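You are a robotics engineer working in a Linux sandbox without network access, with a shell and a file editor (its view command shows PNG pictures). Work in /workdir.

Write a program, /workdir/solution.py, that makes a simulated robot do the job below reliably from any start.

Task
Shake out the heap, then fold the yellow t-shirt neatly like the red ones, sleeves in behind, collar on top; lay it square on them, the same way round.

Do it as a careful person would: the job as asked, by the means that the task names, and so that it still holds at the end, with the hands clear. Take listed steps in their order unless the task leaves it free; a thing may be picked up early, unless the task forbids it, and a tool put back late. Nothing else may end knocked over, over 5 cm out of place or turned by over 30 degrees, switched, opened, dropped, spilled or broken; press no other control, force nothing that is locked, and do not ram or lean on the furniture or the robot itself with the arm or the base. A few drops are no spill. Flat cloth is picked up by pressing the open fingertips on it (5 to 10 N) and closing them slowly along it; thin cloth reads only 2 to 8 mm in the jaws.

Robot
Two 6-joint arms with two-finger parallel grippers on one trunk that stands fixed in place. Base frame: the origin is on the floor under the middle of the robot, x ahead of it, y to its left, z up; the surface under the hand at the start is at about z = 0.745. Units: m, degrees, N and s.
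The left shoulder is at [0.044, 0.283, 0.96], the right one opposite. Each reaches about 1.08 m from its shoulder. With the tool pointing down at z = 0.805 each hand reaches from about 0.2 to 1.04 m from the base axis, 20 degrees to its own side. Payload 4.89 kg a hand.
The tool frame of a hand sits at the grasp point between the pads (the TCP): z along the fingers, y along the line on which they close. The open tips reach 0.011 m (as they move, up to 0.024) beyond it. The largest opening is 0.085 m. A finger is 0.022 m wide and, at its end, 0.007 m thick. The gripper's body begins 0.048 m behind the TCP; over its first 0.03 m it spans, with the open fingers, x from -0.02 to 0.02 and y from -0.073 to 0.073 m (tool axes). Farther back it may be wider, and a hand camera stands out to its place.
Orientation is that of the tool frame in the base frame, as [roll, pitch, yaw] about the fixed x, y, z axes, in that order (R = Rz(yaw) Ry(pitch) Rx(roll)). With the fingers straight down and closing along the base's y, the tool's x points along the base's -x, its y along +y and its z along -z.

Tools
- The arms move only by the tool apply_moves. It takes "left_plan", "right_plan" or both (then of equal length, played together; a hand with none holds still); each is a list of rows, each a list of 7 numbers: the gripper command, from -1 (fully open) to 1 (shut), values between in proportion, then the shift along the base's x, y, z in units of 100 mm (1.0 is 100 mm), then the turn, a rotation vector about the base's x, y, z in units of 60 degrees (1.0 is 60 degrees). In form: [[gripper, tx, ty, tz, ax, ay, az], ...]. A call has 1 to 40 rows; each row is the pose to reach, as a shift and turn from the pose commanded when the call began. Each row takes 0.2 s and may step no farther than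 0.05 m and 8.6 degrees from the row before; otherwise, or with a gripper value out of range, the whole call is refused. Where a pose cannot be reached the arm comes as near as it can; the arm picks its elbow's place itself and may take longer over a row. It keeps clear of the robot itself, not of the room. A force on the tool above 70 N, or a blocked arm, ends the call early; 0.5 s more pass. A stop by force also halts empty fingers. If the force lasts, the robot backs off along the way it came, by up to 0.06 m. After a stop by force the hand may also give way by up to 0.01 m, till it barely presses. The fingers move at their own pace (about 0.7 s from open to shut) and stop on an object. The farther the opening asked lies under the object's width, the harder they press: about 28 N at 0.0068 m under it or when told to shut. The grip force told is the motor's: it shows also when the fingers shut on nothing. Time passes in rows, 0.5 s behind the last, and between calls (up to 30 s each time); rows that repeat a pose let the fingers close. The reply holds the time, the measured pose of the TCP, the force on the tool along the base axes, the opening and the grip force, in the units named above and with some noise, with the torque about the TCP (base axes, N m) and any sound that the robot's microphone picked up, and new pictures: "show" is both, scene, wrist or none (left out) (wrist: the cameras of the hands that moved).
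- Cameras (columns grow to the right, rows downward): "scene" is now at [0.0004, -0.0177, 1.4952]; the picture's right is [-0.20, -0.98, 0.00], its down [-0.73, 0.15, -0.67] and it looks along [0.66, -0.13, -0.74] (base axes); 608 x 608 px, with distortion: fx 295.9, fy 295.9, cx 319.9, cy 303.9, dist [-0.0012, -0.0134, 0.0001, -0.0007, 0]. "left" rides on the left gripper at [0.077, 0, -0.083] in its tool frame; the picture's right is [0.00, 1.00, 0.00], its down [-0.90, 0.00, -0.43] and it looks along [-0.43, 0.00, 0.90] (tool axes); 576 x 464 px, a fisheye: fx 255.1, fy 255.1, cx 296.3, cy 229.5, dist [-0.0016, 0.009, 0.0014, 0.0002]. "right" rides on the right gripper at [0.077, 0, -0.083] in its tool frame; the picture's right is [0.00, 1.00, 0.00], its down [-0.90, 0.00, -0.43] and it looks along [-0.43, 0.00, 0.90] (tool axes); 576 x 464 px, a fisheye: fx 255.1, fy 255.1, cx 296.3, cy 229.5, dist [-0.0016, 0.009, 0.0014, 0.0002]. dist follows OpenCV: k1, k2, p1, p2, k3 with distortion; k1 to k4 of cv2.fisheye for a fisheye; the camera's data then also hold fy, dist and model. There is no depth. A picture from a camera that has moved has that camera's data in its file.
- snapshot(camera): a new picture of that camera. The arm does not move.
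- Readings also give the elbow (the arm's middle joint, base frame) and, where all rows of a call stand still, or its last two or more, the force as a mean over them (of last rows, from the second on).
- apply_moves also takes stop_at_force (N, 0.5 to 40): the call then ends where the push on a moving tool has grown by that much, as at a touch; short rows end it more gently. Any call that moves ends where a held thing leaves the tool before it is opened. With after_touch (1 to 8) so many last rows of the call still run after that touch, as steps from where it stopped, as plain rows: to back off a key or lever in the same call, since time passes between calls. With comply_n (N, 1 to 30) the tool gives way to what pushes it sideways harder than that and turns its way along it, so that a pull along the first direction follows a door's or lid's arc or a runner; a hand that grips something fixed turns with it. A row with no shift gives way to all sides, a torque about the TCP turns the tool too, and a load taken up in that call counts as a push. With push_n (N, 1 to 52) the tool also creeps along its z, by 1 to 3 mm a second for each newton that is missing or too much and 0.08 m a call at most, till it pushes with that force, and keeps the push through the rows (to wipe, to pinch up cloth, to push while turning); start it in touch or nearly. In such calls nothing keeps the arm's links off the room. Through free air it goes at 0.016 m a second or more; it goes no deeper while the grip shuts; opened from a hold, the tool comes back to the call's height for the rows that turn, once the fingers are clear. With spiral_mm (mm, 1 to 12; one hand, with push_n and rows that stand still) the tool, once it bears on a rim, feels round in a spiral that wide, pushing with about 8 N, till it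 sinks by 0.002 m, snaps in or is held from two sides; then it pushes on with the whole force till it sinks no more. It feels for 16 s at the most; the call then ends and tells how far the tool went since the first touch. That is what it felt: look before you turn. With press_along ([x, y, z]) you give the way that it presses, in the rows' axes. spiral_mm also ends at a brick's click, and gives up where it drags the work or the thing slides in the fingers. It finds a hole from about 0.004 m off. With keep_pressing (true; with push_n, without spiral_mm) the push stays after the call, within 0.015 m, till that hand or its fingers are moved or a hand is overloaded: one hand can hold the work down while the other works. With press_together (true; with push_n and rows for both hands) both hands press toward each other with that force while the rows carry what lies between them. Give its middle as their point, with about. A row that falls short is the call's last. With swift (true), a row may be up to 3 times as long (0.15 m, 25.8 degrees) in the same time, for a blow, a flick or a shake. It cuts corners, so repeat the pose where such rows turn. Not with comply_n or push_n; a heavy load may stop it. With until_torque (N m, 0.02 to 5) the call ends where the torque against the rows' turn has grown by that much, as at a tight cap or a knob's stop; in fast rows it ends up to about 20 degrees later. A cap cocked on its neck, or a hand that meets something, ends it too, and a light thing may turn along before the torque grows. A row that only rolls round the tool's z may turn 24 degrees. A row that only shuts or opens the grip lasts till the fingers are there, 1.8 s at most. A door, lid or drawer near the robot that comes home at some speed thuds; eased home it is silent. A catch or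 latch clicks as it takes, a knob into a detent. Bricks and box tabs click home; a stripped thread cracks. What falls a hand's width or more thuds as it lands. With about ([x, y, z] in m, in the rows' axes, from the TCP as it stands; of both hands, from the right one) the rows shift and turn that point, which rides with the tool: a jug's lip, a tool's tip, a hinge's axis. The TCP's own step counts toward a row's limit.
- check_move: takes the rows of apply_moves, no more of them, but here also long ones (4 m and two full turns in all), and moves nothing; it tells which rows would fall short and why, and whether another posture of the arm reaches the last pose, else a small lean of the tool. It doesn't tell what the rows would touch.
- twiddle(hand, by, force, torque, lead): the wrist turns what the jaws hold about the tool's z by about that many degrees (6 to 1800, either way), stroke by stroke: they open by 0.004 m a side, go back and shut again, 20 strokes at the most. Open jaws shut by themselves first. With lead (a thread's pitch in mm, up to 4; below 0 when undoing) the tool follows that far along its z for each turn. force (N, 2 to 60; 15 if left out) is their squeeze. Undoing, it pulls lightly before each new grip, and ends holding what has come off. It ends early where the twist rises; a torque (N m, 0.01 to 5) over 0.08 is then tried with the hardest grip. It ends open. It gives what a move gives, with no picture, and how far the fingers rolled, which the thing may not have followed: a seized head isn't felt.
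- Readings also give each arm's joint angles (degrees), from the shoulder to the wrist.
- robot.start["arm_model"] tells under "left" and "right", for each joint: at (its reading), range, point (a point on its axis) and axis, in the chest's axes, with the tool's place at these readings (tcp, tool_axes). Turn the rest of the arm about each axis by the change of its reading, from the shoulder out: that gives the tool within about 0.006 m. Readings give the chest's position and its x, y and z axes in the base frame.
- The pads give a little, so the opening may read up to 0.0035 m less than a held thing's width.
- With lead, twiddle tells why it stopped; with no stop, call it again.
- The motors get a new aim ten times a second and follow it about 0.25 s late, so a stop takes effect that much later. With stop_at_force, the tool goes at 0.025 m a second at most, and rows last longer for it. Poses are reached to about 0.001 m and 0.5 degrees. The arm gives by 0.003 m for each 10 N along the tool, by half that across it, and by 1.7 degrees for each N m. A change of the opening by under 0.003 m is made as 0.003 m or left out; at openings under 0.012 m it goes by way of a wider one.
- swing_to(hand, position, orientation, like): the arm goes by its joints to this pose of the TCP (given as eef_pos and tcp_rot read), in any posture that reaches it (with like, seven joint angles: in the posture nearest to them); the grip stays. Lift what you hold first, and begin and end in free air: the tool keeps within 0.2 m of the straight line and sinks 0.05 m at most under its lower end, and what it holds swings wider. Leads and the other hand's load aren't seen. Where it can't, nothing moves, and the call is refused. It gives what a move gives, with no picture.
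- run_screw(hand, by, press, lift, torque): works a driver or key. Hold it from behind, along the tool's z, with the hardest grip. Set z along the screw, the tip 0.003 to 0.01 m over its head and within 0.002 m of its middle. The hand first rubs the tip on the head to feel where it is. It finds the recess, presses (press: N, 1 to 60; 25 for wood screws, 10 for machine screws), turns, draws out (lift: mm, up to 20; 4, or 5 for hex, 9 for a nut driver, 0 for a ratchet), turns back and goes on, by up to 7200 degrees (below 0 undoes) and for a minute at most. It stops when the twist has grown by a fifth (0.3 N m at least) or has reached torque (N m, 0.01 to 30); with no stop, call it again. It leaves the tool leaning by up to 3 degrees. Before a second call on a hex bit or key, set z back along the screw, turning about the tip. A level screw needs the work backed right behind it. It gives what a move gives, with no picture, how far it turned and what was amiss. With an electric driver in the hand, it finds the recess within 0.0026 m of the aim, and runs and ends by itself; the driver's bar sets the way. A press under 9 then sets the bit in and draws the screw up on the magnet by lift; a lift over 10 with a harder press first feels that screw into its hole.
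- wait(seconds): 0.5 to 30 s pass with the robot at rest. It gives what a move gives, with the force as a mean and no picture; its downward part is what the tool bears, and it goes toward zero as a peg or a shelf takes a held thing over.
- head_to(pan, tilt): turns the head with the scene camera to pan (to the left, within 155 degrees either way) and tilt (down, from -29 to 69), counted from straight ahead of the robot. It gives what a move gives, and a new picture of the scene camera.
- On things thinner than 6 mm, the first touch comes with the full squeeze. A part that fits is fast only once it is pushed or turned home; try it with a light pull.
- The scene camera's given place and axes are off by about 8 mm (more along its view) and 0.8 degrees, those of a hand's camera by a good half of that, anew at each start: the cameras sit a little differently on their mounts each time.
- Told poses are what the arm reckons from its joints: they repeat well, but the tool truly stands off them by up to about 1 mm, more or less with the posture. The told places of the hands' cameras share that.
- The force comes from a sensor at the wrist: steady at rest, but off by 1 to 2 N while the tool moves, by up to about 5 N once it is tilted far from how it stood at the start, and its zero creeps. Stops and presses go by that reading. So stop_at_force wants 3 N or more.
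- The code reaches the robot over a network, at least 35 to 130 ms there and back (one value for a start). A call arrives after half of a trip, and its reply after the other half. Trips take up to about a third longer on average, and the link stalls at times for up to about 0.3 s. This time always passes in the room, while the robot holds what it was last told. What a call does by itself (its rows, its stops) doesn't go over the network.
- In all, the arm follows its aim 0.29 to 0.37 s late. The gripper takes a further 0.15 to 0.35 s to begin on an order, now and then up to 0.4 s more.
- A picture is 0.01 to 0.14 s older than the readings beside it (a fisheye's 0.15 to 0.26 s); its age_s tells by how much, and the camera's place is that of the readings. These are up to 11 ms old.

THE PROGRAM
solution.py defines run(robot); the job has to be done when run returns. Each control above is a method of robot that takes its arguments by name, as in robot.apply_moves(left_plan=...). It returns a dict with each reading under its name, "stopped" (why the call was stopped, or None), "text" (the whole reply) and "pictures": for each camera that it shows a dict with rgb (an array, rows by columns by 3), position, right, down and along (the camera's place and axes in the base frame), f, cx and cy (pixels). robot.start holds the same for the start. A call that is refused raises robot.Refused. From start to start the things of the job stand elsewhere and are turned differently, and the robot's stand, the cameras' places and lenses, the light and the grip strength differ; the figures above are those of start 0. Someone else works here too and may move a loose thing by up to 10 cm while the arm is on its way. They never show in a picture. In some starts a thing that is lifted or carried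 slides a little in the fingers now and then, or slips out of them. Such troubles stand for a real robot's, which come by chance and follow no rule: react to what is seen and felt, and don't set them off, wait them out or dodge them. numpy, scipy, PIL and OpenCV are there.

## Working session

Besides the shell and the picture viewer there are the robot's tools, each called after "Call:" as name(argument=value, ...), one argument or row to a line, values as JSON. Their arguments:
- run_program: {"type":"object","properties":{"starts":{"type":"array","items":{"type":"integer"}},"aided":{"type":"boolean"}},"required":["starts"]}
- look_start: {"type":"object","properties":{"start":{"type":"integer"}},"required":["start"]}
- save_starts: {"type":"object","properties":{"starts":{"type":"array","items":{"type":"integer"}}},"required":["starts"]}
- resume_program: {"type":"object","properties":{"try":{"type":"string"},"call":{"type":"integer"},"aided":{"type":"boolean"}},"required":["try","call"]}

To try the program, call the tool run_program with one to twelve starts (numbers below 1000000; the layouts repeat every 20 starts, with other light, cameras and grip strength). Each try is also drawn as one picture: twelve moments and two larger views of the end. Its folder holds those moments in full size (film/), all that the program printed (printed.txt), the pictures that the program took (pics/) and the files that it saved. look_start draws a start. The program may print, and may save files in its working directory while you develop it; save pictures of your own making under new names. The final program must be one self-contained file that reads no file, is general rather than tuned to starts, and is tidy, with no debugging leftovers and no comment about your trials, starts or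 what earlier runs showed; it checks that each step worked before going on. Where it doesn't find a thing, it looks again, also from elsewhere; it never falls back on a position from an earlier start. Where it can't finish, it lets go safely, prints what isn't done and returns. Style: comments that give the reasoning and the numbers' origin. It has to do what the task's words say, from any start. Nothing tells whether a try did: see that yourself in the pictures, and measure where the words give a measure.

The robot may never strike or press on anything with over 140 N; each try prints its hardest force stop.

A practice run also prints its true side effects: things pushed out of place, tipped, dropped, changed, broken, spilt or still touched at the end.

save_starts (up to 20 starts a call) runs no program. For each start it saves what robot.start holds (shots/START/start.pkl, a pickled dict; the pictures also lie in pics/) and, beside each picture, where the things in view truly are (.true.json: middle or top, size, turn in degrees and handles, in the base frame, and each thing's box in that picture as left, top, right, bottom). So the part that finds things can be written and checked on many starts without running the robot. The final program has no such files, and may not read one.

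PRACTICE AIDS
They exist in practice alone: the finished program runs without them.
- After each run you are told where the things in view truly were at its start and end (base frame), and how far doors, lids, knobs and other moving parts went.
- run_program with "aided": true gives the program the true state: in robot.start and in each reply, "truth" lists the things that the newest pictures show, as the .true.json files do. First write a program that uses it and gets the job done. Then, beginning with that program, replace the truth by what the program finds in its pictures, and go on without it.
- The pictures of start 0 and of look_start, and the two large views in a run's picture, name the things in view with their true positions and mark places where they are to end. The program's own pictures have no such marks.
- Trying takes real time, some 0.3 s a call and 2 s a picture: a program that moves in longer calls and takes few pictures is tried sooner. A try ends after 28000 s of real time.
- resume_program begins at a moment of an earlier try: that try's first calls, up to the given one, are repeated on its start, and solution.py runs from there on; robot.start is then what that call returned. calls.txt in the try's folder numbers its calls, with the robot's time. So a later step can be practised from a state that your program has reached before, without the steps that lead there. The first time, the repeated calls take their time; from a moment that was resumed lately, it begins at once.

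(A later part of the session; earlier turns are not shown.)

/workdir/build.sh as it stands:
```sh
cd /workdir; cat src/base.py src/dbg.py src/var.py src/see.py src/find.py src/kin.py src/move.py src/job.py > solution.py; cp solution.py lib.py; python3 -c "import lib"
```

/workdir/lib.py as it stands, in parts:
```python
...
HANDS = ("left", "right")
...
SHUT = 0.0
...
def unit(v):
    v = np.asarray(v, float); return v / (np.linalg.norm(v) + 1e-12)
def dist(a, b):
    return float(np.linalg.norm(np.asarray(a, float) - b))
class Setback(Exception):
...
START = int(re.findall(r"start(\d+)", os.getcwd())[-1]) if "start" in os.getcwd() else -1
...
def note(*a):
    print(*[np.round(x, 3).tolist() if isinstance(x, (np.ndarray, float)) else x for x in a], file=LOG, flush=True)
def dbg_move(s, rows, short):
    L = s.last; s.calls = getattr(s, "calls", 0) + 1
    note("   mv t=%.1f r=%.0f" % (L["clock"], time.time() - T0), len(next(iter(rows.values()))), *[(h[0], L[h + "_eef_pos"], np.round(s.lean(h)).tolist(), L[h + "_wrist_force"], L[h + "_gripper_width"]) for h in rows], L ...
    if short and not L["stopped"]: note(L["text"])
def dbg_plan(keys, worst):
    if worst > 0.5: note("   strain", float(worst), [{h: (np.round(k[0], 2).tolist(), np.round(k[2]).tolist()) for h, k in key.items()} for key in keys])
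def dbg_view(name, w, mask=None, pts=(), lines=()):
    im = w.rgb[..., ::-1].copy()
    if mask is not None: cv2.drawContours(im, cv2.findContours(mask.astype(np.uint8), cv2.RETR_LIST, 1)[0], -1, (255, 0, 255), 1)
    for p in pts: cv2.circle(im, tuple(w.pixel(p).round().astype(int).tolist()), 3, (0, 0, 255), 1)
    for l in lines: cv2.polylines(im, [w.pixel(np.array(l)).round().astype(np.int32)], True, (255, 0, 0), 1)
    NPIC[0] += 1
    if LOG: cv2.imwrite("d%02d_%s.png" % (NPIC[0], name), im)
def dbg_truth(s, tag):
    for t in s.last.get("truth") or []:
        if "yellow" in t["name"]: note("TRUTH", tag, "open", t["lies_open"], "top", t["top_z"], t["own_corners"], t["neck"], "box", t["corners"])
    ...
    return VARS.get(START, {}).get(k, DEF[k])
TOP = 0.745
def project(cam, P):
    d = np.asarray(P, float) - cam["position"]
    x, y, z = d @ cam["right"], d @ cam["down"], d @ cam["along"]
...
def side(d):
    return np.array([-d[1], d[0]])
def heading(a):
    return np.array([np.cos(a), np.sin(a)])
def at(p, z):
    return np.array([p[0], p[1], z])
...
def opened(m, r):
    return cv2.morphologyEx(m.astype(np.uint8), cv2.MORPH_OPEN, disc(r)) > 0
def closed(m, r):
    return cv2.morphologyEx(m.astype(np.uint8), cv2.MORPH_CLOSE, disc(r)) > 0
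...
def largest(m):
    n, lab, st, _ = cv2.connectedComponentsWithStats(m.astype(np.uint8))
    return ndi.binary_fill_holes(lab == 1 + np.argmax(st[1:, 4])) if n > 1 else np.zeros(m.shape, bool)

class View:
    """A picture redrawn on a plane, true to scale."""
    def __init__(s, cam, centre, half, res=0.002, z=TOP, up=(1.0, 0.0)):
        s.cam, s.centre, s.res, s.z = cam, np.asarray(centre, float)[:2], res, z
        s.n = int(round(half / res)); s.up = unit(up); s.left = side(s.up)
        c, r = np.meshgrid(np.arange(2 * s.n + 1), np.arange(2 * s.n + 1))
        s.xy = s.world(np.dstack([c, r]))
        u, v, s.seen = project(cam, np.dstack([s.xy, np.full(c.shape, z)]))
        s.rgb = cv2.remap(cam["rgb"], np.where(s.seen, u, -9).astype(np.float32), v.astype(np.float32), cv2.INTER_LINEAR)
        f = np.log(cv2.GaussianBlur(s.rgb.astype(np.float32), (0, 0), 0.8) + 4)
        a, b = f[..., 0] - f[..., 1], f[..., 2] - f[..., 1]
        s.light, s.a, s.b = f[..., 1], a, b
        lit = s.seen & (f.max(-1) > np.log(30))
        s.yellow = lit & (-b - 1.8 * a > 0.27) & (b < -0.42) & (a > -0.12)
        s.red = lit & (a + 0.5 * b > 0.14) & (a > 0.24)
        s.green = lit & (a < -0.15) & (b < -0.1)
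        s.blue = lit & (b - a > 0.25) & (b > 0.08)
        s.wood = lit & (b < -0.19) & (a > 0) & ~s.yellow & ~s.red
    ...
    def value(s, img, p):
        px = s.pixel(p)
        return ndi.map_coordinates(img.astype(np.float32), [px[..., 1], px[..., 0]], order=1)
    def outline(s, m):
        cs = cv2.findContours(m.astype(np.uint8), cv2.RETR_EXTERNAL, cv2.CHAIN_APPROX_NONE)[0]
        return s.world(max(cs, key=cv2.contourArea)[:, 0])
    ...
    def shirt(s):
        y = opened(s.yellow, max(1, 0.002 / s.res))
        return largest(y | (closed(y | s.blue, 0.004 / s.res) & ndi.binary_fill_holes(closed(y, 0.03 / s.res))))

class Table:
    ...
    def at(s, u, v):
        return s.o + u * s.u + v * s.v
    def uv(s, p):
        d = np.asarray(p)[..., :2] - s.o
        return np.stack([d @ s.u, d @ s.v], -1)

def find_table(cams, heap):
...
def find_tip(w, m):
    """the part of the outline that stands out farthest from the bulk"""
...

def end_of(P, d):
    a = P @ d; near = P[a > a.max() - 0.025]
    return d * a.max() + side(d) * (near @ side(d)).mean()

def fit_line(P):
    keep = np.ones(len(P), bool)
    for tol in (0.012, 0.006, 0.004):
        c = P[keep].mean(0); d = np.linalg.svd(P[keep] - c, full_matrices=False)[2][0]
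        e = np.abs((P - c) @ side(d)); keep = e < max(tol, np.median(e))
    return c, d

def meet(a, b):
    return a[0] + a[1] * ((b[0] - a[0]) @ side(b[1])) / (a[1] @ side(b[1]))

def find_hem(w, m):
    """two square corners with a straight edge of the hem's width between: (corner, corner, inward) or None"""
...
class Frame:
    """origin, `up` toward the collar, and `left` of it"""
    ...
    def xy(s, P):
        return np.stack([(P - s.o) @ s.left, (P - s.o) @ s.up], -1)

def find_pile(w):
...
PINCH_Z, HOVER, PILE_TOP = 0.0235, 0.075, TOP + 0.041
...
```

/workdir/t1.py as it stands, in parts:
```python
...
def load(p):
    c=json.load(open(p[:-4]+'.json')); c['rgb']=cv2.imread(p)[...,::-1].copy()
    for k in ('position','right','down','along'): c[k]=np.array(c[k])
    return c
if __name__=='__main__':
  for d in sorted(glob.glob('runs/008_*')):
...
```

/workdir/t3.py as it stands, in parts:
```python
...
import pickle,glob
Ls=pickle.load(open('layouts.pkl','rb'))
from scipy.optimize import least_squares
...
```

```bash
cd /workdir && mkdir -p old && cp -r src old/src1 && python3 - <<'E'
s=open('src/see.py').read()
s=s.replace("s.yellow = lit & (-b - 1.8 * a > 0.27) & (b < -0.42) & (a > -0.12)","s.yellow = lit & ((b < -0.68) | (-b - 1.8 * a > 0.27) & (b < -0.42)) & (a > -0.12) & (a < 0.45)")
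open('src/see.py','w').write(s)
s=open('src/find.py').read()
s=s.replace("def end_of(P, d):\n    a = P @ d; near = P[a > a.max() - 0.025]","def end_of(P, d, depth=0.025):\n    a = P @ d; near = P[a > a.max() - depth]")
open('src/find.py','w').write(s)
E
cat > src/kin.py <<'E'
UPPER, FORE, SIDE, WRIST, HAND, TIP = 0.425, 0.392, 0.134, 0.100, 0.242, 0.0235
BASE = {"left": np.array([0.06, 0.42, 0.96]), "right": np.array([0.06, -0.42, 0.96])}
RADII = np.array([0.06] * 7 + [0.05] * 8 + [0.05, 0.045, 0.045, 0.04] + [0.025, 0.03, 0.03, 0.015])
UPPER_ARM, WRIST_ON, FINGERS = slice(0, 5), slice(14, None), slice(-3, None)

def tool(across, lean=(0.0, 0.0)):
    """Fingers down, closing along `across`, then leaned: lean (degrees, horizontal) is the way the fingers point."""
    y = at(unit(across), 0); lean = np.asarray(lean, float)
    upright = Rot.from_matrix(np.column_stack([np.cross(y, -Z), y, -Z]))
    return Rot.from_rotvec(np.stack([lean[..., 1], -lean[..., 0], 0 * lean[..., 0]], -1), degrees=True) * upright

def ramp(x, easy, limit):
    return np.maximum(0, (x - easy) / (limit - easy)) ** 2

def clear_of(*outside):
    """distance from a block, given the distances beyond its faces"""
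    d = np.stack(outside)
    return np.linalg.norm(np.maximum(d, 0), axis=0) + np.minimum(d.max(0), 0)

def posture(h, tip, R, table, terms=False):
    """strain, and balls that cover the arm, for tool orientations R with the fingertips at tip"""
    s = 1.0 if h == "right" else -1.0
    M = R.as_matrix().reshape(-1, 3, 3); x, y, z = M[..., 0], M[..., 1], M[..., 2]
    dot = lambda a, b: (a * b).sum(-1)
    p = tip - TIP * z; p5 = p - HAND * z
    d = p5 - BASE[h]; r = np.hypot(d[:, 0], d[:, 1])
    a = np.arctan2(d[:, 1], d[:, 0]) - s * np.arcsin(np.minimum(SIDE / r, 1))
    f = np.stack([np.cos(a), np.sin(a), 0 * a], -1); n = np.cross(Z, f)
    w = np.cross(z, n); sw = np.linalg.norm(w, axis=-1); w /= sw[:, None] + 1e-9
    p4 = p5 - WRIST * w
    u, v = dot(p4 - BASE[h], f), p4[:, 2] - BASE[h][2]; span = np.hypot(u, v)
    el = np.arccos(np.clip((span**2 - UPPER**2 - FORE**2) / (2 * UPPER * FORE), -1, 1))
    sh = np.arctan2(u, v) - np.arctan2(FORE * np.sin(el), UPPER + FORE * np.cos(el))
    roll = np.degrees(np.arctan2(-dot(y, w), -dot(x, w)))
    elbow = BASE[h] + UPPER * (np.sin(sh)[:, None] * f + np.cos(sh)[:, None] * Z)
    p3 = p4 - s * SIDE * n
    line = lambda a, b, k: [a + (b - a) * t for t in np.linspace(0, 1, k)]
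    balls = np.stack(line(BASE[h] + s * SIDE * n, elbow + s * SIDE * n, 6) + line(elbow, p3, 7) + line(p3, p4 + 0.02 * s * n, 3)[1:]
                     + line(p5 - 0.02 * z, p - 0.08 * z, 4) + [p + 0.077 * x - 0.083 * z, p - 0.05 * z + 0.04 * y, p - 0.05 * z - 0.04 * y, p], 1)
    U, V = np.moveaxis(table.uv(balls), -1, 0); X, H = balls[..., 0], balls[..., 2]
    gap = lambda d, part=slice(None): (d - RADII)[:, part].min(-1)
    own = np.linalg.norm(balls[:, WRIST_ON, None] - balls[:, None, UPPER_ARM], axis=-1).min((1, 2))
    T = dict(span=ramp(span, 0.775, 0.812), fold=ramp(span, 0.25, 0.17), axis=ramp(r, 0.23, 0.16), wrist=ramp(sw, 0.55, 0.25), roll=ramp(abs(roll), 130, 168),
             back=ramp(u, 0.08, 0.0), own=ramp(own, 0.19, 0.145),
             shelf=ramp(gap(clear_of(0.46 - U, V + 0.01, 1.04 - H)), 0.05, 0.01), rack=ramp(gap(clear_of(U, 0.91 - V, H - 1.32)), 0.05, 0.01),
             wall=ramp(gap(0.8 - U), 0.08, 0.02), top=ramp(gap(H - np.minimum(tip[2], PILE_TOP), slice(0, -3)), 0.025, 0.003),
             plate=ramp(gap(clear_of(X - 0.135, H - 0.81), WRIST_ON), 0.05, 0.018),
             head=ramp(gap(clear_of(X - 0.0, abs(balls[..., 1]) - 0.03), WRIST_ON), 0.08, 0.04))
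    if terms: return T
    return sum(T.values()), balls, roll

def crowding(a, b):
    gap = np.linalg.norm(a[:, None, 3:, None] - b[None, :, None, 3:], axis=-1) - RADII[3:, None] - RADII[3:]
    return ramp(gap.min((2, 3)), 0.06, 0.02)

class Goal:
    """Where the fingertips should be, how they close, and how the tool may lean."""
    def __init__(s, p, across, width=None, lean=(0, 0), level=False, give=50):
        s.p, s.across, s.width, s.lean, s.level, s.give = np.asarray(p, float), unit(across), width, np.asarray(lean, float), level, give
    def choices(s):
        if s.level:
            leans = np.arange(-40, 41, 5.0)[:, None] * side(s.across)
        else:
            rings = [(0, 1), (8, 8), (16, 8), (25, 12), (35, 12), (47, 16), (60, 16)]
            leans = np.array([s.lean] + [r * heading(2 * np.pi * (k / n)) for r, n in rings for k in range(n)])
        return leans, (np.linalg.norm(leans - s.lean, axis=1) / s.give) ** 2

def solve(goals, table, still, last):
    """Best leans for simultaneous goals {hand: Goal}; `still` holds the balls of an arm that stays."""
    opt = {}
    for h, g in goals.items():
        leans, soft = g.choices()
        c, balls, _ = posture(h, g.p, tool(g.across, leans), table)
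        soft = 0.4 * soft + (0.2 * (np.linalg.norm(leans - last[h], axis=1) / 50) ** 2 if h in last else 0)
        for b in still:
            c = c + crowding(balls, b)[:, 0]
        keep = np.argsort(c + soft)[:22]
        opt[h] = (leans[keep], c[keep], soft[keep], balls[keep])
    if len(opt) == 1:
        (h, (leans, c, soft, _)), = opt.items()
        return {h: leans[0]}, c[0], soft[0]
    (la, ca, sa, ba), (lb, cb, sb, bb) = opt["left"], opt["right"]
    hard = ca[:, None] + cb + crowding(ba, bb); soft = sa[:, None] + sb
    i, j = np.unravel_index(np.argmin(hard + soft), hard.shape)
    return {"left": la[i], "right": lb[j]}, hard[i, j], soft[i, j]
E
cat > src/move.py <<'E'
class Arms:
    def __init__(s, robot):
        s.robot, s.last, s.table = robot, robot.start, None
        s.aim = {h: s.measured(h) for h in HANDS}
        s.width = {h: (SHUT if s.last[h + "_gripper_force"] > 1 else s.last[h + "_gripper_width"]) for h in HANDS}
        s.holding = {h: s.width[h] == SHUT for h in HANDS}
    def measured(s, h):
        return np.array(s.last[h + "_eef_pos"]), Rot.from_euler("xyz", s.last[h + "_tcp_rot"], degrees=True)
    def pos(s, h):
        return s.aim[h][0] + TIP * s.aim[h][1].apply(Z)
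    def lean(s, h):
        z = s.aim[h][1].apply(Z)
        return unit(z[:2]) * np.degrees(np.arccos(np.clip(-z[2], -1, 1)))
    def across(s, h):
        l = s.lean(h)
        return unit((Rot.from_rotvec([-l[1], l[0], 0], degrees=True) * s.aim[h][1]).apply([0, 1, 0])[:2])
    def now(s, h):
        return Goal(s.pos(h), s.across(h), s.width[h], s.lean(h))
    def force(s, h):
        return np.array(s.last[h + "_wrist_force"])
    def snap(s, camera):
        return s.robot.snapshot(camera=camera)["pictures"][camera]
    def send(s, rows, **options):
        """rows: {hand: [(TCP, Rotation, opening)]}"""
        n = len(next(iter(rows.values())))
        for i in range(0, n, 40):
            plans = {h + "_plan": [[float(np.clip(1 - 2 * w / 0.085, -1, 1)), *((p - s.aim[h][0]) * 10).tolist(),
                                    *((R * s.aim[h][1].inv()).as_rotvec(degrees=True) / 60).tolist()] for p, R, w in rows[h][i:i + 40]] for h in rows}
            s.last = s.robot.apply_moves(**plans, **options)
            short = False
            for h in rows:
                p, R, s.width[h] = rows[h][i:i + 40][-1]
                q, Q = s.measured(h)
                off = dist(p, q) > 0.015 or (Q * R.inv()).magnitude() > 0.1
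                s.aim[h] = (q, Q) if s.last["stopped"] or off else (p, R)
                short |= off
            dbg_move(s, rows, short)
            for h in HANDS:
                if s.holding[h] and s.last[h + "_gripper_width"] < 0.0008:
                    s.holding[h] = False
                    raise Setback(f"the cloth slipped out of the {h} hand")
            if s.last["stopped"] and "as much as was asked" in s.last["stopped"]:
                return s.last
            if s.last["stopped"] or short:
                raise Setback(s.last["stopped"] or "an arm fell short of its pose")
        return s.last
    def run(s, keys, step=0.045, **options):
        """keys: [{hand: Goal}], taken as they are, with straight lines between them"""
        hands = list(keys[0]); rows = {h: [] for h in hands}
        now = {h: s.now(h) for h in hands}; width = dict(s.width)
        for key in keys:
            turn = {h: angle(now[h].across, key[h].across) for h in hands}
            swing = {h: abs(np.degrees(turn[h])) + dist(key[h].lean, now[h].lean) for h in hands}
            n = int(np.ceil(max(max(1, dist(key[h].p, now[h].p) / step, swing[h] / 8.0) for h in hands) - 1e-6))
            for h in hands:
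                a, b = now[h], key[h]
                if b.width is not None: width[h] = b.width
                for t in np.arange(1, n + 1) / n:
                    R = tool(turned(a.across, t * turn[h]), a.lean + t * (b.lean - a.lean))
                    rows[h].append((a.p + t * (b.p - a.p) - TIP * R.apply(Z), R, width[h]))
            now = key
        return s.send(rows, **options)
    def turn(s, h, a, b):
        """the yaw from a to b that keeps the last joint inside its range"""
        roll = [posture(h, g.p, tool(g.across, g.lean), s.table)[2][0] for g in (a, b)]
        yaw = angle(a.across, b.across)
        return yaw + 2 * np.pi * np.round((np.radians(roll[1] - roll[0]) - yaw) / (2 * np.pi))
    def plan(s, steps, trial=False):
        """steps: [{hand: Goal}] -> keys, worst strain, mean cost"""
        hands = list(steps[0])
        still = [posture(h, s.pos(h), s.aim[h][1], s.table)[1] for h in HANDS if h not in hands and not trial]
        keys, strains, costs = [], [], []
        before = None if trial else {h: s.now(h) for h in hands}
        for goals in steps:
            parts = []
            if not trial:
                turn = {h: s.turn(h, before[h], goals[h]) for h in hands}
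                n = int(max(max(dist(goals[h].p, before[h].p) / 0.12, abs(turn[h]) / 0.9) for h in hands)) + 1
                end = solve(goals, s.table, still, {})[0] if n > 1 else None
                parts = [{h: Goal(a.p + t * (goals[h].p - a.p), turned(a.across, t * turn[h]), goals[h].width, a.lean + t * (end[h] - a.lean))
                          for h, a in before.items()} for t in np.arange(1, n) / n]
            for part in parts + [goals]:
                leans, hard, soft = solve(part, s.table, still, {h: g.lean for h, g in (before or {}).items()})
                before = {h: Goal(g.p, g.across, g.width, leans[h]) for h, g in part.items()}
                keys.append(before); strains.append(hard); costs.append(hard + soft)
        return keys, max(strains), np.mean(costs)
    def go(s, steps, **options):
        keys, worst, _ = s.plan(steps)
        dbg_plan(s, keys, worst)
        return s.run(keys, **options)
    def shift(s, moves, width=None, **options):
        return s.run([{h: Goal(s.pos(h) + d, s.across(h), width, s.lean(h)) for h, d in moves.items()}], **options)
E
python3 - <<'E'
s=open('/workdir/src/see.py').read()
s=s.replace("TOP = 0.745\n","TOP = 0.745\nPILE_TOP = TOP + 0.041\n").replace("def at(p, z):","def angle(a, b):\n    return np.arctan2(side(a) @ b, a @ b)\ndef turned(d, a):\n    return d * np.cos(a) + side(d) * np.sin(a)\ndef at(p, z):")
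open('/workdir/src/see.py','w').write(s)
s=open('/workdir/src/dbg.py').read()
i=s.index('def dbg_plan'); j=s.index('def dbg_view')
s=s[:i]+'''def dbg_terms(s, keys):
    out = {}
    for n, key in enumerate(keys):
        b = {}
        for h, g in key.items():
            R = tool(g.across, g.lean); b[h] = posture(h, g.p, R, s.table)[1]
            for k, v in posture(h, g.p, R, s.table, True).items():
                if v[0] > out.get(h[0] + k, (0.3,))[0]: out[h[0] + k] = (round(float(v[0]), 1), n)
        if len(b) == 2:
            c = crowding(*b.values())[0, 0]
            if c > out.get("crowd", (0.3,))[0]: out["crowd"] = (round(float(c), 1), n)
    return out
def dbg_plan(s, keys, worst):
    if worst > 0.6: note("   strain", float(worst), len(keys), dbg_terms(s, keys))
'''+s[j:]
s=s.replace('L[h + "_eef_pos"], np.round(s.lean(h)).tolist()','L[h + "_eef_pos"], np.round(s.lean(h)).astype(int).tolist()')
open('/workdir/src/dbg.py','w').write(s)
E
cat > src/job.py <<'E'
import itertools
HOVER = 0.075

class Grasp:
    def __init__(s, p, axis, opening, edges=(), tip=None, z=TOP, press=6.0):
        s.p, s.across, s.opening, s.edges, s.tip, s.z, s.press = np.array(p, float), unit(axis), opening, edges, tip, z, press
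    def flipped(s, k):
        return Grasp(s.p, k * s.across, s.opening, s.edges, s.tip, s.z, s.press)
    def goal(s, dz=0.0):
        return Goal(at(s.p, s.z + dz), s.across, s.opening, level=True, give=35)

class Job:
    def __init__(s, robot):
        s.robot, s.arms = robot, Arms(robot)

    def survey(s):
        cams = list(s.robot.start["pictures"].values())
        w = View(s.robot.start["pictures"]["scene"], [0.65, -0.1], 0.7, 0.004, TOP + 0.03)
        heap = w.xy[w.shirt()].mean(0)
        s.T, q = find_table(cams, heap); s.arms.table = s.T
        note("table", s.T.o, np.degrees(s.T.angle), q)
        return heap

    def rise(s, hands, z):
        A = s.arms
        return [{h: Goal(at(A.pos(h), max(z, A.pos(h)[2])), A.across(h), None, A.lean(h)) for h in hands}] if any(A.pos(h)[2] < z - 0.02 for h in hands) else []

    def overview(s, centre=None, name="look", z=TOP + 0.003):
        A, T = s.arms, s.T
        c = T.at(0.23, 0.25) if centre is None else centre
        A.go(s.rise(HANDS, 0.84) + [{"left": Goal(at(T.at(0.15, -0.12), 1.05), -T.v, 0.085), "right": Goal(at(c, 1.12), -T.v, 0.085, give=15)}], show="wrist")
        w = View(A.last["pictures"]["right"], c, 0.42, 0.002, z, T.u); m = w.shirt()
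        dbg_truth(A, name); dbg_view(name, w)
        return w, m

    def aim(s, g, cam):
        """correct a grasp from the hand's own close view"""
        w = View(cam, g.p, 0.09, 0.001, g.z + 0.004); m = closed(opened(w.yellow, 2), 3)
        p = g.p.copy()
        if g.tip is not None:
            d, inset, depth = g.tip; q = w.xy - g.p
            near = largest(m & (abs(q @ side(d)) < 0.05) & (abs(q @ d - inset) < 0.045))
            if not near.any(): raise Setback("the cloth is not where it was")
            p = end_of(w.xy[near], d, depth) - inset * d
        for d, inset in g.edges:
            back = sum((-0.012 * e for e, _ in g.edges if e is not d), np.zeros(2))
            run = np.arange(-0.035, 0.04, 0.001) + inset
            line = w.value(m, g.p + back + run[:, None, None] * d + np.linspace(-0.008, 0.008, 7)[:, None] * side(d)).mean(1)
            if line.max() < 0.5 or line[-4:].mean() > 0.5:
                dbg_view("aimfail", w, m, [g.p]); raise Setback("the cloth is not where it was")
            p += d * (run[np.nonzero(line > 0.5)[0][-1]] - inset)
        dbg_view("aim", w, m, [g.p, p]); note("  aim", p - g.p)
        return p

    def choose(s, options, then):
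        """the grasps, each either way round, with which the pinch and what follows are easiest"""
        best = None
        for grasps in options:
            for signs in itertools.product((1, -1), repeat=len(grasps)):
                trial = {h: g.flipped(k) for (h, g), k in zip(grasps.items(), signs)}
                keys, worst, cost = s.arms.plan([{h: g.goal(dz) for h, g in trial.items()} for dz in (HOVER, 0)] + then(trial), trial=True)
                cost += worst + 0.03 * sum(abs(s.arms.turn(h, s.arms.now(h), keys[0][h])) for h in trial)
                if best is None or cost < best[0]: best = (cost, worst, trial, keys)
        note("  choice", best[0], best[1], dbg_terms(s.arms, best[3]))
        return best[2]

    def pinch(s, options, then=lambda grasps: []):
        A = s.arms; grasps = s.choose(options, then); hands = list(grasps)
        key = A.plan([{h: g.goal() for h, g in grasps.items()}], trial=True)[0][0]
        A.go(s.rise(hands, TOP + HOVER) + [{h: Goal(g.p + HOVER * Z, g.across, g.width, g.lean, give=20) for h, g in key.items()}], show="wrist")
        free = {h: A.force(h)[2] for h in hands}
        for h, g in grasps.items():
            g.p = s.aim(g, A.last["pictures"][h])
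        corner = {h: 0.009 * np.sin(np.radians(np.linalg.norm(key[h].lean))) for h in hands}
        A.run([{h: Goal(at(g.p, g.z + corner[h] + dz), g.across, None, key[h].lean) for h, g in grasps.items()} for dz in (0.03, 0.008, 0.0005)])
        for _ in range(3):
            miss = {h: grasps[h].press - (A.force(h)[2] - free[h]) for h in hands}
            if all(abs(e) < 3 for e in miss.values()): break
            A.shift({h: -Z * np.clip(e * 0.0004, -0.005, 0.003) for h, e in miss.items()})
        A.shift({h: 0 * Z for h in hands}, SHUT, show="wrist" if V("pics") else "none")
        for h in hands:
            A.holding[h] = A.last[h + "_gripper_width"] > 0.0012
            grasps[h].lean = key[h].lean
        if not all(A.holding[h] for h in hands):
            raise Setback("a pinch caught no cloth")
        return grasps

    def release(s, hands, opening=0.03):
        A = s.arms
        for h in hands: A.holding[h] = False
        A.shift({h: 0 * Z for h in hands}, opening)

    def shake(s, hands, d, swing=0.1):
        A = s.arms
        moves = [-swing * k * at(d, 0.0) for k in (1, 1, 0, 0, 1, 1, 0, 0, 0)]
        A.send({h: [(A.aim[h][0] + m, A.aim[h][1], SHUT) for m in moves] for h in hands}, swift=True)

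    def pair(s, mid, along, gap, z, across, dz=0.0):
        """goals for both hands, `gap` apart on a line along which the right hand lies"""
        return {h: Goal(at(mid + k * along * gap / 2, z + (dz if k > 0 else 0)), across[h]) for h, k in (("left", -1), ("right", 1))}

    def tauten(s, most):
        A = s.arms; d = A.pos("right") - A.pos("left"); more = (most - np.linalg.norm(d)) / 2
        A.shift({"left": -unit(d) * more, "right": unit(d) * more}, stop_at_force=3.5)
        if A.last["stopped"]: A.shift({"left": unit(d) * 0.007, "right": -unit(d) * 0.007})
        return dist(A.pos("right"), A.pos("left"))

    def spread(s, gap, hang=0.34):
        A, T = s.arms, s.T
        across = {h: A.across(h) for h in HANDS}
        g = lambda u, z, gap, dz=0: s.pair(T.at(u, 0.22), T.v, gap, z, across, dz)
        A.go([g(0.27, TOP + 0.2, min(gap, dist(A.pos("left"), A.pos("right"))) - 0.04), g(0.28, TOP + hang + 0.06, gap - 0.05)])
        gap = s.tauten(gap + 0.03); note("gap", gap)
        s.shake(HANDS, T.u)
        A.go([g(0.38, TOP + hang + 0.02, gap), g(0.16, TOP + 0.11, gap), g(0.11, TOP + 0.032, gap, 0.03)])

    def unfold(s, w, m):
        A, T = s.arms, s.T
        tip, d = find_tip(w, m)
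        s.pinch([{"right": Grasp(tip - 0.018 * d, side(d), 0.05, tip=(d, 0.018, 0.025), z=TOP + 0.002)}])
        a = A.across("right")
        A.go([{"right": Goal(at(A.pos("right"), 0.88), a)}, {"right": Goal(at(T.at(0.25, 0.2), 1.08), a)}, {"right": Goal(at(T.at(0.25, 0.18), 1.315), a)}])
        s.shake(["right"], T.u, 0.08)
        A.go([{"right": Goal(at(T.at(0.25, 0.11), 1.275), a)}, {"right": Goal(at(T.at(0.25, 0.45), 1.025), a)}])
        A.go([{"left": Goal(at(T.at(0.25, 0.08), 0.93), T.u, 0.085)}], show="wrist")
        w = View(A.last["pictures"]["left"], T.at(0.25, 0.15), 0.22, 0.002, TOP + 0.004); m = w.shirt()
        tip = end_of(w.xy[m], -T.v, 0.008); dbg_view("dangle", w, m, [tip]); dbg_truth(A, "dangle")
        s.pinch([{"left": Grasp(tip + 0.014 * T.v, T.u, 0.036, tip=(-T.v, 0.014, 0.008))}])
        s.spread(0.49)
        line = A.pos("left")[:2], A.pos("right")[:2]
        s.release(["left"])
        A.go(s.rise(["left"], 0.86) + [{"left": Goal(at(T.at(0.25, 0.12), 1.03), -T.v, 0.085)}], show="wrist")
        w = View(A.last["pictures"]["left"], T.at(0.25, 0.2), 0.36, 0.002, TOP + 0.004); m = w.shirt()
        dbg_truth(A, "spread"); dbg_view("spread", w, m)
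        if find_hem(w, m) is not None:
            s.release(["right"]); return
        P = w.xy[m]; out = (P - line[0]) @ T.u
        d = unit(T.u - 0.5 * T.v); far = P[out > out.max() - 0.06]
        tip = end_of(far, d)
        s.pinch([{"left": Grasp(tip - 0.02 * d, side(d), 0.045, tip=(d, 0.02, 0.02))}])
        s.spread(0.45)
        s.release(HANDS)

    def lay_steps(s, grasps, hem_u, mid_v):
        T = s.T; a, b = grasps["left"], grasps["right"]; d = unit(b.p - a.p)
        gap = dist(a.p, b.p) - 0.015
        across = {h: T.v * np.sign(g.across @ d) for h, g in grasps.items()}
        g = lambda u, z: s.pair(T.at(u, mid_v), T.v, gap, z, across)
        near = max(hem_u - 0.47, (0.24 - T.at(0, mid_v)[0]) / T.u[0])
        return [s.pair((a.p + b.p) / 2 - 0.02 * side(d), d, gap, TOP + 0.08, {h: g.across for h, g in grasps.items()}), g(0.25, TOP + 0.28), g(0.22, TOP + 0.535),
                g(near, TOP + 0.505), g(near, TOP + 0.475), g(hem_u - 0.035, TOP + 0.037), g(hem_u, TOP + 0.007)]

    def lay_flat(s, hem):
        A, T = s.arms, s.T
        a, b, n = hem
        if (b - a) @ T.v < 0: a, b = b, a
        d = unit(b - a); op = 0.035; ins = op / 2 - 0.003
        then = lambda grasps: s.lay_steps(grasps, 0.485, 0.23)
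        grasps = s.pinch([{h: Grasp(c + ins * k * d + 0.012 * n, d, op, edges=[(-k * d, ins), (-n, 0.012)]) for h, c, k in (("left", a, 1), ("right", b, -1))}], then)
        steps = then(grasps)
        A.go(steps[:3]); s.shake(HANDS, T.u); A.go(steps[3:])
        s.release(HANDS)

    def fit_flat(s, w, m):
        hem = find_hem(w, m)
        if hem is None: raise Setback("no hem")
        a, b, n = hem; F = Frame((a + b) / 2, n); P = w.outline(m); q = F.xy(P)
        sides = [fit_line(P[(k * q[:, 0] > 0.12) & (q[:, 1] > 0.04) & (q[:, 1] < 0.24)]) for k in (1, -1)]
        up = unit(sum(d * np.sign(d @ n) for _, d in sides))
        F = Frame(meet(((sides[0][0] + sides[1][0]) / 2, up), (a, unit(b - a))), up); q = F.xy(P)
        F.length = q[:, 1].max(); F.width = abs((sides[0][0] - sides[1][0]) @ F.left)
        note("flat", F.o, F.up, F.length, F.width)
        return F

    def side_steps(s, F, k, grasps):
        steps = []
        for a in np.radians([30, 60, 90, 120, 150, 180]):
            step = {}
            for h, g in grasps.items():
                x, y = F.xy(g.p); line = V("half") + (V("halfs") if y > 0.2 else 0)
                r = k * x - g.opening / 2 - line; t = a / np.pi
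                step[h] = Goal(at(F.at(k * (line + r * np.cos(a) + 0.006 * t), y), TOP + 0.002 + 0.012 * t + 0.8 * r * np.sin(a)), g.across)
            steps.append(step)
        return steps

    def side_grasps(s, F, k, q):
        out = k * F.left; x, y = k * q[:, 0], q[:, 1]
        ys = V("sleeve_y"); xs = x[abs(y - ys) < 0.008].max()
        xh = np.median(x[(x > 0.1) & (y > 0.02) & (y < 0.05)])
        yh = np.median(y[(x > xh - 0.04) & (x < xh - 0.015) & (y < 0.03)]) + 0.02
        op = V("open"); ins = op / 2 - 0.003
        spots = [Grasp(F.at(k * (xs - ins), ys), out, op, edges=[(out, ins)]), Grasp(F.at(k * (xh - ins), yh), out, op, edges=[(out, ins)])]
        return [dict(zip(HANDS, spots)), dict(zip(HANDS, spots[::-1]))]

    def fold_side(s, F, k, w, m):
        A = s.arms; then = lambda grasps: s.side_steps(F, k, grasps)
        grasps = s.pinch(s.side_grasps(F, k, F.xy(w.outline(m))), then)
        A.go(then(grasps), step=0.03)
        s.release(HANDS, 0.02)
        A.shift({h: at(-k * F.left * V("sweep"), -0.002) for h in HANDS})

    def fit_strip(s, w, m, F):
        P = w.outline(m); q = F.xy(P); L = q[:, 1].max()
        sides = [fit_line(P[(k * q[:, 0] > 0.05) & (q[:, 1] > 0.03) & (q[:, 1] < L - 0.06)]) for k in (1, -1)]
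        up = unit(sum(d * np.sign(d @ F.up) for _, d in sides))
        hem = fit_line(P[(abs(q[:, 0]) < 0.085) & (q[:, 1] < 0.04)])
        G = Frame(meet(((sides[0][0] + sides[1][0]) / 2, up), hem), up); q = G.xy(P)
        G.length = q[:, 1].max()
        G.widths = np.array([np.ptp(q[abs(q[:, 1] - y) < 0.01, 0]) for y in np.linspace(0.025, G.length - 0.06, 6)])
        note("strip", G.o, G.up, G.length, G.widths)
        return G

    def end_grasps(s, F, q, end, op, z):
        """both corners of the end of a strip that lies toward end * F.up"""
        spots = []; d = end * F.up
        for k in (1, -1):
            x, y = k * q[:, 0], end * q[:, 1]; out = k * F.left; top = y.max()
            xe = np.median(x[(x > 0.05) & (y > top - 0.09) & (y < top - 0.05)]) - 0.018
            ye = y[abs(x - xe) < 0.006].max(); ins = op / 2 - 0.003
            spots.append(Grasp(F.at(k * xe, end * (ye - ins)), d, op, edges=[(out, 0.018), (d, ins)], z=z))
        return [dict(zip(HANDS, spots)), dict(zip(HANDS, spots[::-1]))]

    def half_steps(s, G, grasps, pull):
        """collar end up (which pulls the strip `pull` nearer), over, and down on the hem"""
        steps = []
        for a in np.radians([20, 45, 70, 90, 110, 135, 160, 180]):
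            step = {}
            for h, g in grasps.items():
                x, y = G.xy(g.p); t = a / np.pi
                y0, y1 = y - g.opening / 2 + pull, g.opening - 0.003 - V("over") + pull; r = (y0 - y1) / 2
                up = 0.7 * r * np.sin(a)
                yt = y1 + r * (1 + np.cos(a))
                if yt > y + 0.3 * pull:
                    up, yt = up + 1.2 * (yt - y - 0.3 * pull), y + 0.3 * pull
                step[h] = Goal(at(G.at(x, yt), TOP + 0.004 + 0.016 * t + up), g.across)
            steps.append(step)
        return steps

    def fold_half(s, G, w, m):
        A = s.arms; options = s.end_grasps(G, G.xy(w.outline(m)), 1, V("open2"), TOP + 0.001)
        pulls = (0, 0.05, 0.1, 0.15)
        grasps = s.pinch(options, lambda grasps: s.half_steps(G, grasps, 0.1)[3:])
        costs = [sum(A.plan(s.half_steps(G, grasps, pull), trial=True)[1:]) + 2 * pull for pull in pulls]
        pull = pulls[np.argmin(costs)] if V("pull") is None else V("pull"); note("  pull", pull, np.array(costs))
        steps = s.half_steps(G, grasps, pull)
        A.go(steps[:6], step=0.035, show="both")
        shift = {}
        for h, g in grasps.items():
            end = steps[-1][h].p[:2]; ins = g.opening - 0.003 - V("over")
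            shift[h] = s.aim(Grasp(end, G.up, 0, edges=[(-G.up, ins)]), A.last["pictures"][h]) - end
        for step in steps[6:]:
            for h in HANDS: step[h].p[:2] += shift[h]
        A.go(steps[6:], step=0.03, show="wrist" if V("pics") else "none")
        s.release(HANDS, 0.022)
        A.shift({h: at(-G.up * 0.04, 0.0) for h in HANDS})
        return G.at(0, pull + 0.11)

    def fit_packet(s, w, m, up):
        P = w.outline(m); best = None
        for a in np.radians(np.arange(-25, 25.1, 0.5)) + np.arctan2(up[1], up[0]):
            q = Frame([0, 0], heading(a)).xy(P); lo, hi = np.percentile(q, 8, axis=0), np.percentile(q, 92, axis=0)
            e = np.minimum(np.minimum(abs(q - lo), abs(q - hi)).min(1), 0.012).mean()
            if best is None or e < best[0]: best = (e, a, lo, hi, q.min(0), q.max(0))
        _, a, lo, hi, least, most = best
        F = Frame([0, 0], heading(a)); F = Frame(F.at(*(lo + hi) / 2), F.up); F.size = hi - lo; F.out = np.r_[lo - least, most - hi]
        note("packet", F.o, np.degrees(a), F.size, "out", F.out)
        return F

    def look_pile(s, centre, name, z=PILE_TOP - 0.006):
        A, T = s.arms, s.T
        A.go(s.rise(HANDS, 0.9) + [{"left": Goal(at(T.at(0.15, 0.05), 1.0), -T.v, 0.085), "right": Goal(at(centre + 0.04 * T.u, 1.06), -T.v, 0.085, give=15)}], show="wrist")
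        w = View(A.last["pictures"]["right"], centre, 0.3, 0.001, z, T.u); dbg_truth(A, name); dbg_view(name, w)
        return w

    def carry_steps(s, K, P, grasps, aside):
        L = K.size[1]; op = V("open3"); hang = L - op + 0.008
        def both(F, x0, y, z):
            return {h: Goal(at(F.at(x0 + K.xy(g.p)[0], y), z), F.up * np.sign(g.across @ K.up), None, getattr(g, "lean", (0, 0))) for h, g in grasps.items()}
        y0 = -L / 2 + op / 2; far = P.size[1] / 2 + V("far"); end = -P.size[1] / 2 + V("back")
        return [both(K, 0, y0 + 0.02, TOP + 0.07), both(K, 0, y0 + 0.1, TOP + hang - 0.03), both(K, 0, y0 + 0.15, PILE_TOP + hang + 0.02),
                both(P, aside, far, PILE_TOP + hang + 0.02), both(P, aside, far - 0.005, PILE_TOP + hang - 0.005), both(P, aside, far - 0.06, PILE_TOP + hang - 0.06),
                both(P, aside, end + 0.04, PILE_TOP + 0.065), both(P, aside, end, PILE_TOP + 0.014)]

    def stage(s, K, P, grasps):
        for aside in np.r_[0, np.arange(0.03, 0.3, 0.015)]:
            if s.arms.plan(s.carry_steps(K, P, grasps, aside)[3:], trial=True)[1] < 0.7: break
        return aside

    def carry(s, K, P, w, m):
        A = s.arms; options = s.end_grasps(K, K.xy(w.outline(m)), -1, V("open3"), TOP + 0.002)[:1]
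        aside = max(V("aside"), min(s.stage(K, P, {h: g.flipped(k) for (h, g), k in zip(options[0].items(), ks)}) for ks in ((1, 1), (1, -1), (-1, 1), (-1, -1))))
        note("  aside", aside)
        then = lambda grasps: s.carry_steps(K, P, grasps, aside)
        grasps = s.pinch(options, then); steps = then(grasps)
        A.go(steps[:4], step=0.035, show="both")
        A.go(steps[4:], step=0.025, show="both")
        s.release(HANDS, 0.025)
        A.shift({h: at(-P.up * 0.035, 0.012) for h in HANDS})
        return aside

    def drag(s, K, P):
        A = s.arms; op = V("open4"); ins = op / 2 - 0.006
        g = s.pinch([{"right": Grasp(K.at(-K.size[0] / 2 + ins, V("dragy")), K.left, op, edges=[(-K.left, ins)], z=PILE_TOP + 0.003)}])["right"]
        a = P.left * np.sign(g.across @ K.left); end = P.at(-0.107 + op - 0.014, V("dragy"))
        A.go([{"right": Goal(at(g.p, PILE_TOP + 0.02), g.across)}, {"right": Goal(at(end, PILE_TOP + 0.018), a)}], step=0.015, show="wrist")
        s.release(["right"], 0.03)
        A.shift({"right": at(-P.left * 0.035, 0.008)})

    def run(s):
        heap = s.survey(); T = s.T
        w, m = s.overview(heap + 0.1 * T.v - 0.05 * T.u, "heap", TOP + 0.02)
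        for _ in range(3):
            s.unfold(w, m)
            w, m = s.overview(name="hem"); hem = find_hem(w, m)
            if hem is not None: break
        s.lay_flat(hem)
        w, m = s.overview(name="flat"); F = s.fit_flat(w, m)
        first = 1 if F.left @ s.T.v > 0 else -1
        s.fold_side(F, first, w, m)
        w, m = s.overview(name="side1")
        s.fold_side(F, -first, w, m)
        w, m = s.overview(name="side2"); G = s.fit_strip(w, m, F)
        c = s.fold_half(G, w, m)
        P = find_pile(View(w.cam, s.T.at(0.25, 0.62), 0.3, 0.002, PILE_TOP - 0.006))
        P = find_pile(s.look_pile(P.o, "pile")); note("pile", P.o, P.up, P.size)
        w, m = s.overview(c + 0.03 * s.T.u, name="half", z=TOP + 0.01); K = s.fit_packet(w, m, -G.up)
        aside = s.carry(K, P, w, m)
        w = s.look_pile(P.at(aside, 0), "laid", PILE_TOP + 0.008); K = s.fit_packet(w, w.shirt(), P.up)
        if aside > 0:
            s.drag(K, P)
            w = s.look_pile(P.o, "end", PILE_TOP + 0.008); K = s.fit_packet(w, w.shirt(), P.up)
        s.arms.go([{"right": Goal(at(P.at(-0.02, -0.19), PILE_TOP + 0.07), -T.v, 0.085, 45 * T.u, give=15)}], show="both")

def run(robot):
    job = Job(robot)
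    try:
        job.run()
    except Setback as e:
        print("setback:", e); note("SETBACK", e); job.arms.snap("scene")
E
cat > src/var.py <<'E'
DEF = dict(pics=1, sleeve_y=0.38, open=0.035, half=0.103, halfs=0.005, sweep=0.04, open2=0.035, over=0.003, pull=None, open3=0.04, far=0.01, back=0.028, aside=0.0, open4=0.05, dragy=0.0)
VARS = {
}
def V(k):
    return VARS.get(START, {}).get(k, DEF[k])
E
sh build.sh
cat > dry.py <<'E'
from lib import *
import lib, pickle, sys
Ls=pickle.load(open('layouts.pkl','rb')); Ls[16]=Ls[18]
class R: pass
def rect(x0,x1,y0,y1):
    xs=np.arange(x0,x1,0.002); ys=np.arange(y0,y1,0.002)
    return np.vstack([np.c_[xs,0*xs+y0],np.c_[xs,0*xs+y1],np.c_[0*ys+x0,ys],np.c_[0*ys+x1,ys]])
LOGS=[]
lib.note=lambda *a: LOGS.append(a)
def job(l):
    r=R(); r.start=pickle.load(open(f'shots/{l}/start.pkl','rb')); s=Job(r); s.T=s.arms.table=Table(Ls[l]['o'],Ls[l]['a']); return s
def rep(tag): a=LOGS[-1]; print('   ',tag,round(a[2],1),a[3]) if a[2]>0.6 else None
if __name__=='__main__':
  for l in map(int,sys.argv[1:]):
    s=job(l); T=s.T; print(l,T.o.round(2)); t0=time.time()
    s.choose([{"left":Grasp(T.at(0.39,0.07),T.v,.035),"right":Grasp(T.at(0.39,0.39),T.v,.035)}],lambda g:s.lay_steps(g,0.485,0.23)); rep('lay')
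    F=Frame(T.at(0.495,0.23),-T.u); q=np.vstack([rect(-.177,.177,0,.47),rect(-.22,.22,.3,.42)])
    for k in (1,-1):
        s.choose(s.side_grasps(F,k,q),lambda g:s.side_steps(F,k,g)); rep('side%d'%k)
    g=s.choose(s.end_grasps(F,rect(-.107,.107,0,.465),1,.035,TOP),lambda g:s.half_steps(F,g,0.1)[3:]); rep('half')
    res=[s.arms.plan(s.half_steps(F,g,p),trial=True) for p in (0,.05,.1,.15)]; k=np.argmin([r[1]+r[2]+0.1*i for i,r in enumerate(res)])
    print('    pull',k*.05,[round(float(r[1]),1) for r in res],dbg_terms(s.arms,res[k][0]))
    K=Frame(T.at(0.495-k*.05-0.11,0.23),T.u); K.size=np.array([.215,.24]); P=Frame(*Ls[l]['pile']); P.size=np.array([.215,.244])
    o=s.end_grasps(K,rect(-.107,.107,-.12,.12),-1,.04,TOP)[:1]
    aside=min(s.stage(K,P,{h:g.flipped(k) for (h,g),k in zip(o[0].items(),ks)}) for ks in ((1,1),(1,-1),(-1,1),(-1,-1)))
    s.choose(o,lambda g:s.carry_steps(K,P,g,aside)); print('    aside',round(aside,3),'t',round(time.time()-t0,1)); rep('carry')
E
python3 dry.py $(seq 0 15) 17 18 19
```

```text
0 [0.35 0.11]
    pull 0.0 [0.0, 0.0, 0.0, 0.0] {}
    aside 0.0 t 2.1
1 [0.45 0.22]
    pull 0.0 [0.0, 0.0, 0.0, 0.0] {}
    aside 0.0 t 2.2
2 [0.4  0.08]
    side1 0.7 {'crowd': (0.7, 0)}
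    pull 0.0 [0.0, 0.0, 0.0, 0.0] {}
    aside 0.3 t 4.9
    carry 1.1 {'lspan': (1.1, 5)}
3 [0.4  0.07]
    side1 0.6 {'crowd': (0.6, 0)}
    pull 0.0 [0.0, 0.0, 0.0, 0.0] {}
    aside 0.03 t 3.0
4 [0.23 0.11]
    pull 0.0 [0.0, 0.0, 0.0, 0.0] {}
    aside 0.075 t 2.6
5 [0.3  0.16]
    pull 0.0 [0.0, 0.0, 0.0, 0.0] {}
    aside 0.0 t 2.1
6 [0.39 0.17]
    pull 0.0 [0.0, 0.0, 0.0, 0.0] {}
    aside 0.0 t 2.1
7 [0.35 0.21]
    pull 0.0 [0.0, 0.0, 0.0, 0.0] {}
    aside 0.0 t 2.1
8 [0.19 0.17]
    pull 0.0 [0.0, 0.0, 0.0, 0.0] {}
    aside 0.0 t 2.1
9 [ 0.44 -0.18]
    lay 3.0 {'lspan': (2.8, 8)}
    side1 31.0 {'lspan': (31.0, 1)}
    pull 0.15000000000000002 [5.3, 1.6, 0.1, 0.0] {}
    aside 0.27 t 5.1
10 [0.24 0.41]
    pull 0.0 [0.0, 0.0, 0.0, 0.0] {}
    aside 0.0 t 2.5
11 [0.4  0.18]
    pull 0.0 [0.0, 0.0, 0.0, 0.0] {}
    aside 0.0 t 2.3
12 [0.19 0.06]
    half 1.1 {'lplate': (0.5, 1), 'rplate': (0.4, 1)}
    pull 0.0 [0.0, 0.0, 0.0, 0.0] {}
    aside 0.03 t 2.4
13 [0.26 0.12]
    pull 0.0 [0.0, 0.0, 0.0, 0.0] {}
    aside 0.0 t 2.3
14 [0.35 0.32]
    pull 0.0 [0.0, 0.0, 0.0, 0.0] {}
    aside 0.0 t 2.3
15 [0.45 0.06]
    pull 0.0 [0.0, 0.0, 0.0, 0.0] {}
    aside 0.3 t 5.2
    carry 1.4 {'lspan': (1.4, 5)}
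17 [0.4  0.02]
    pull 0.0 [0.0, 0.0, 0.0, 0.0] {}
    aside 0.15 t 4.2
18 [ 0.37 -0.1 ]
    side1 9.2 {'lspan': (9.2, 0)}
    pull 0.05 [0.2, 0.0, 0.0, 0.0] {}
    aside 0.105 t 3.9
19 [0.45 0.12]
    pull 0.0 [0.0, 0.0, 0.0, 0.0] {}
    aside 0.0 t 2.7
```

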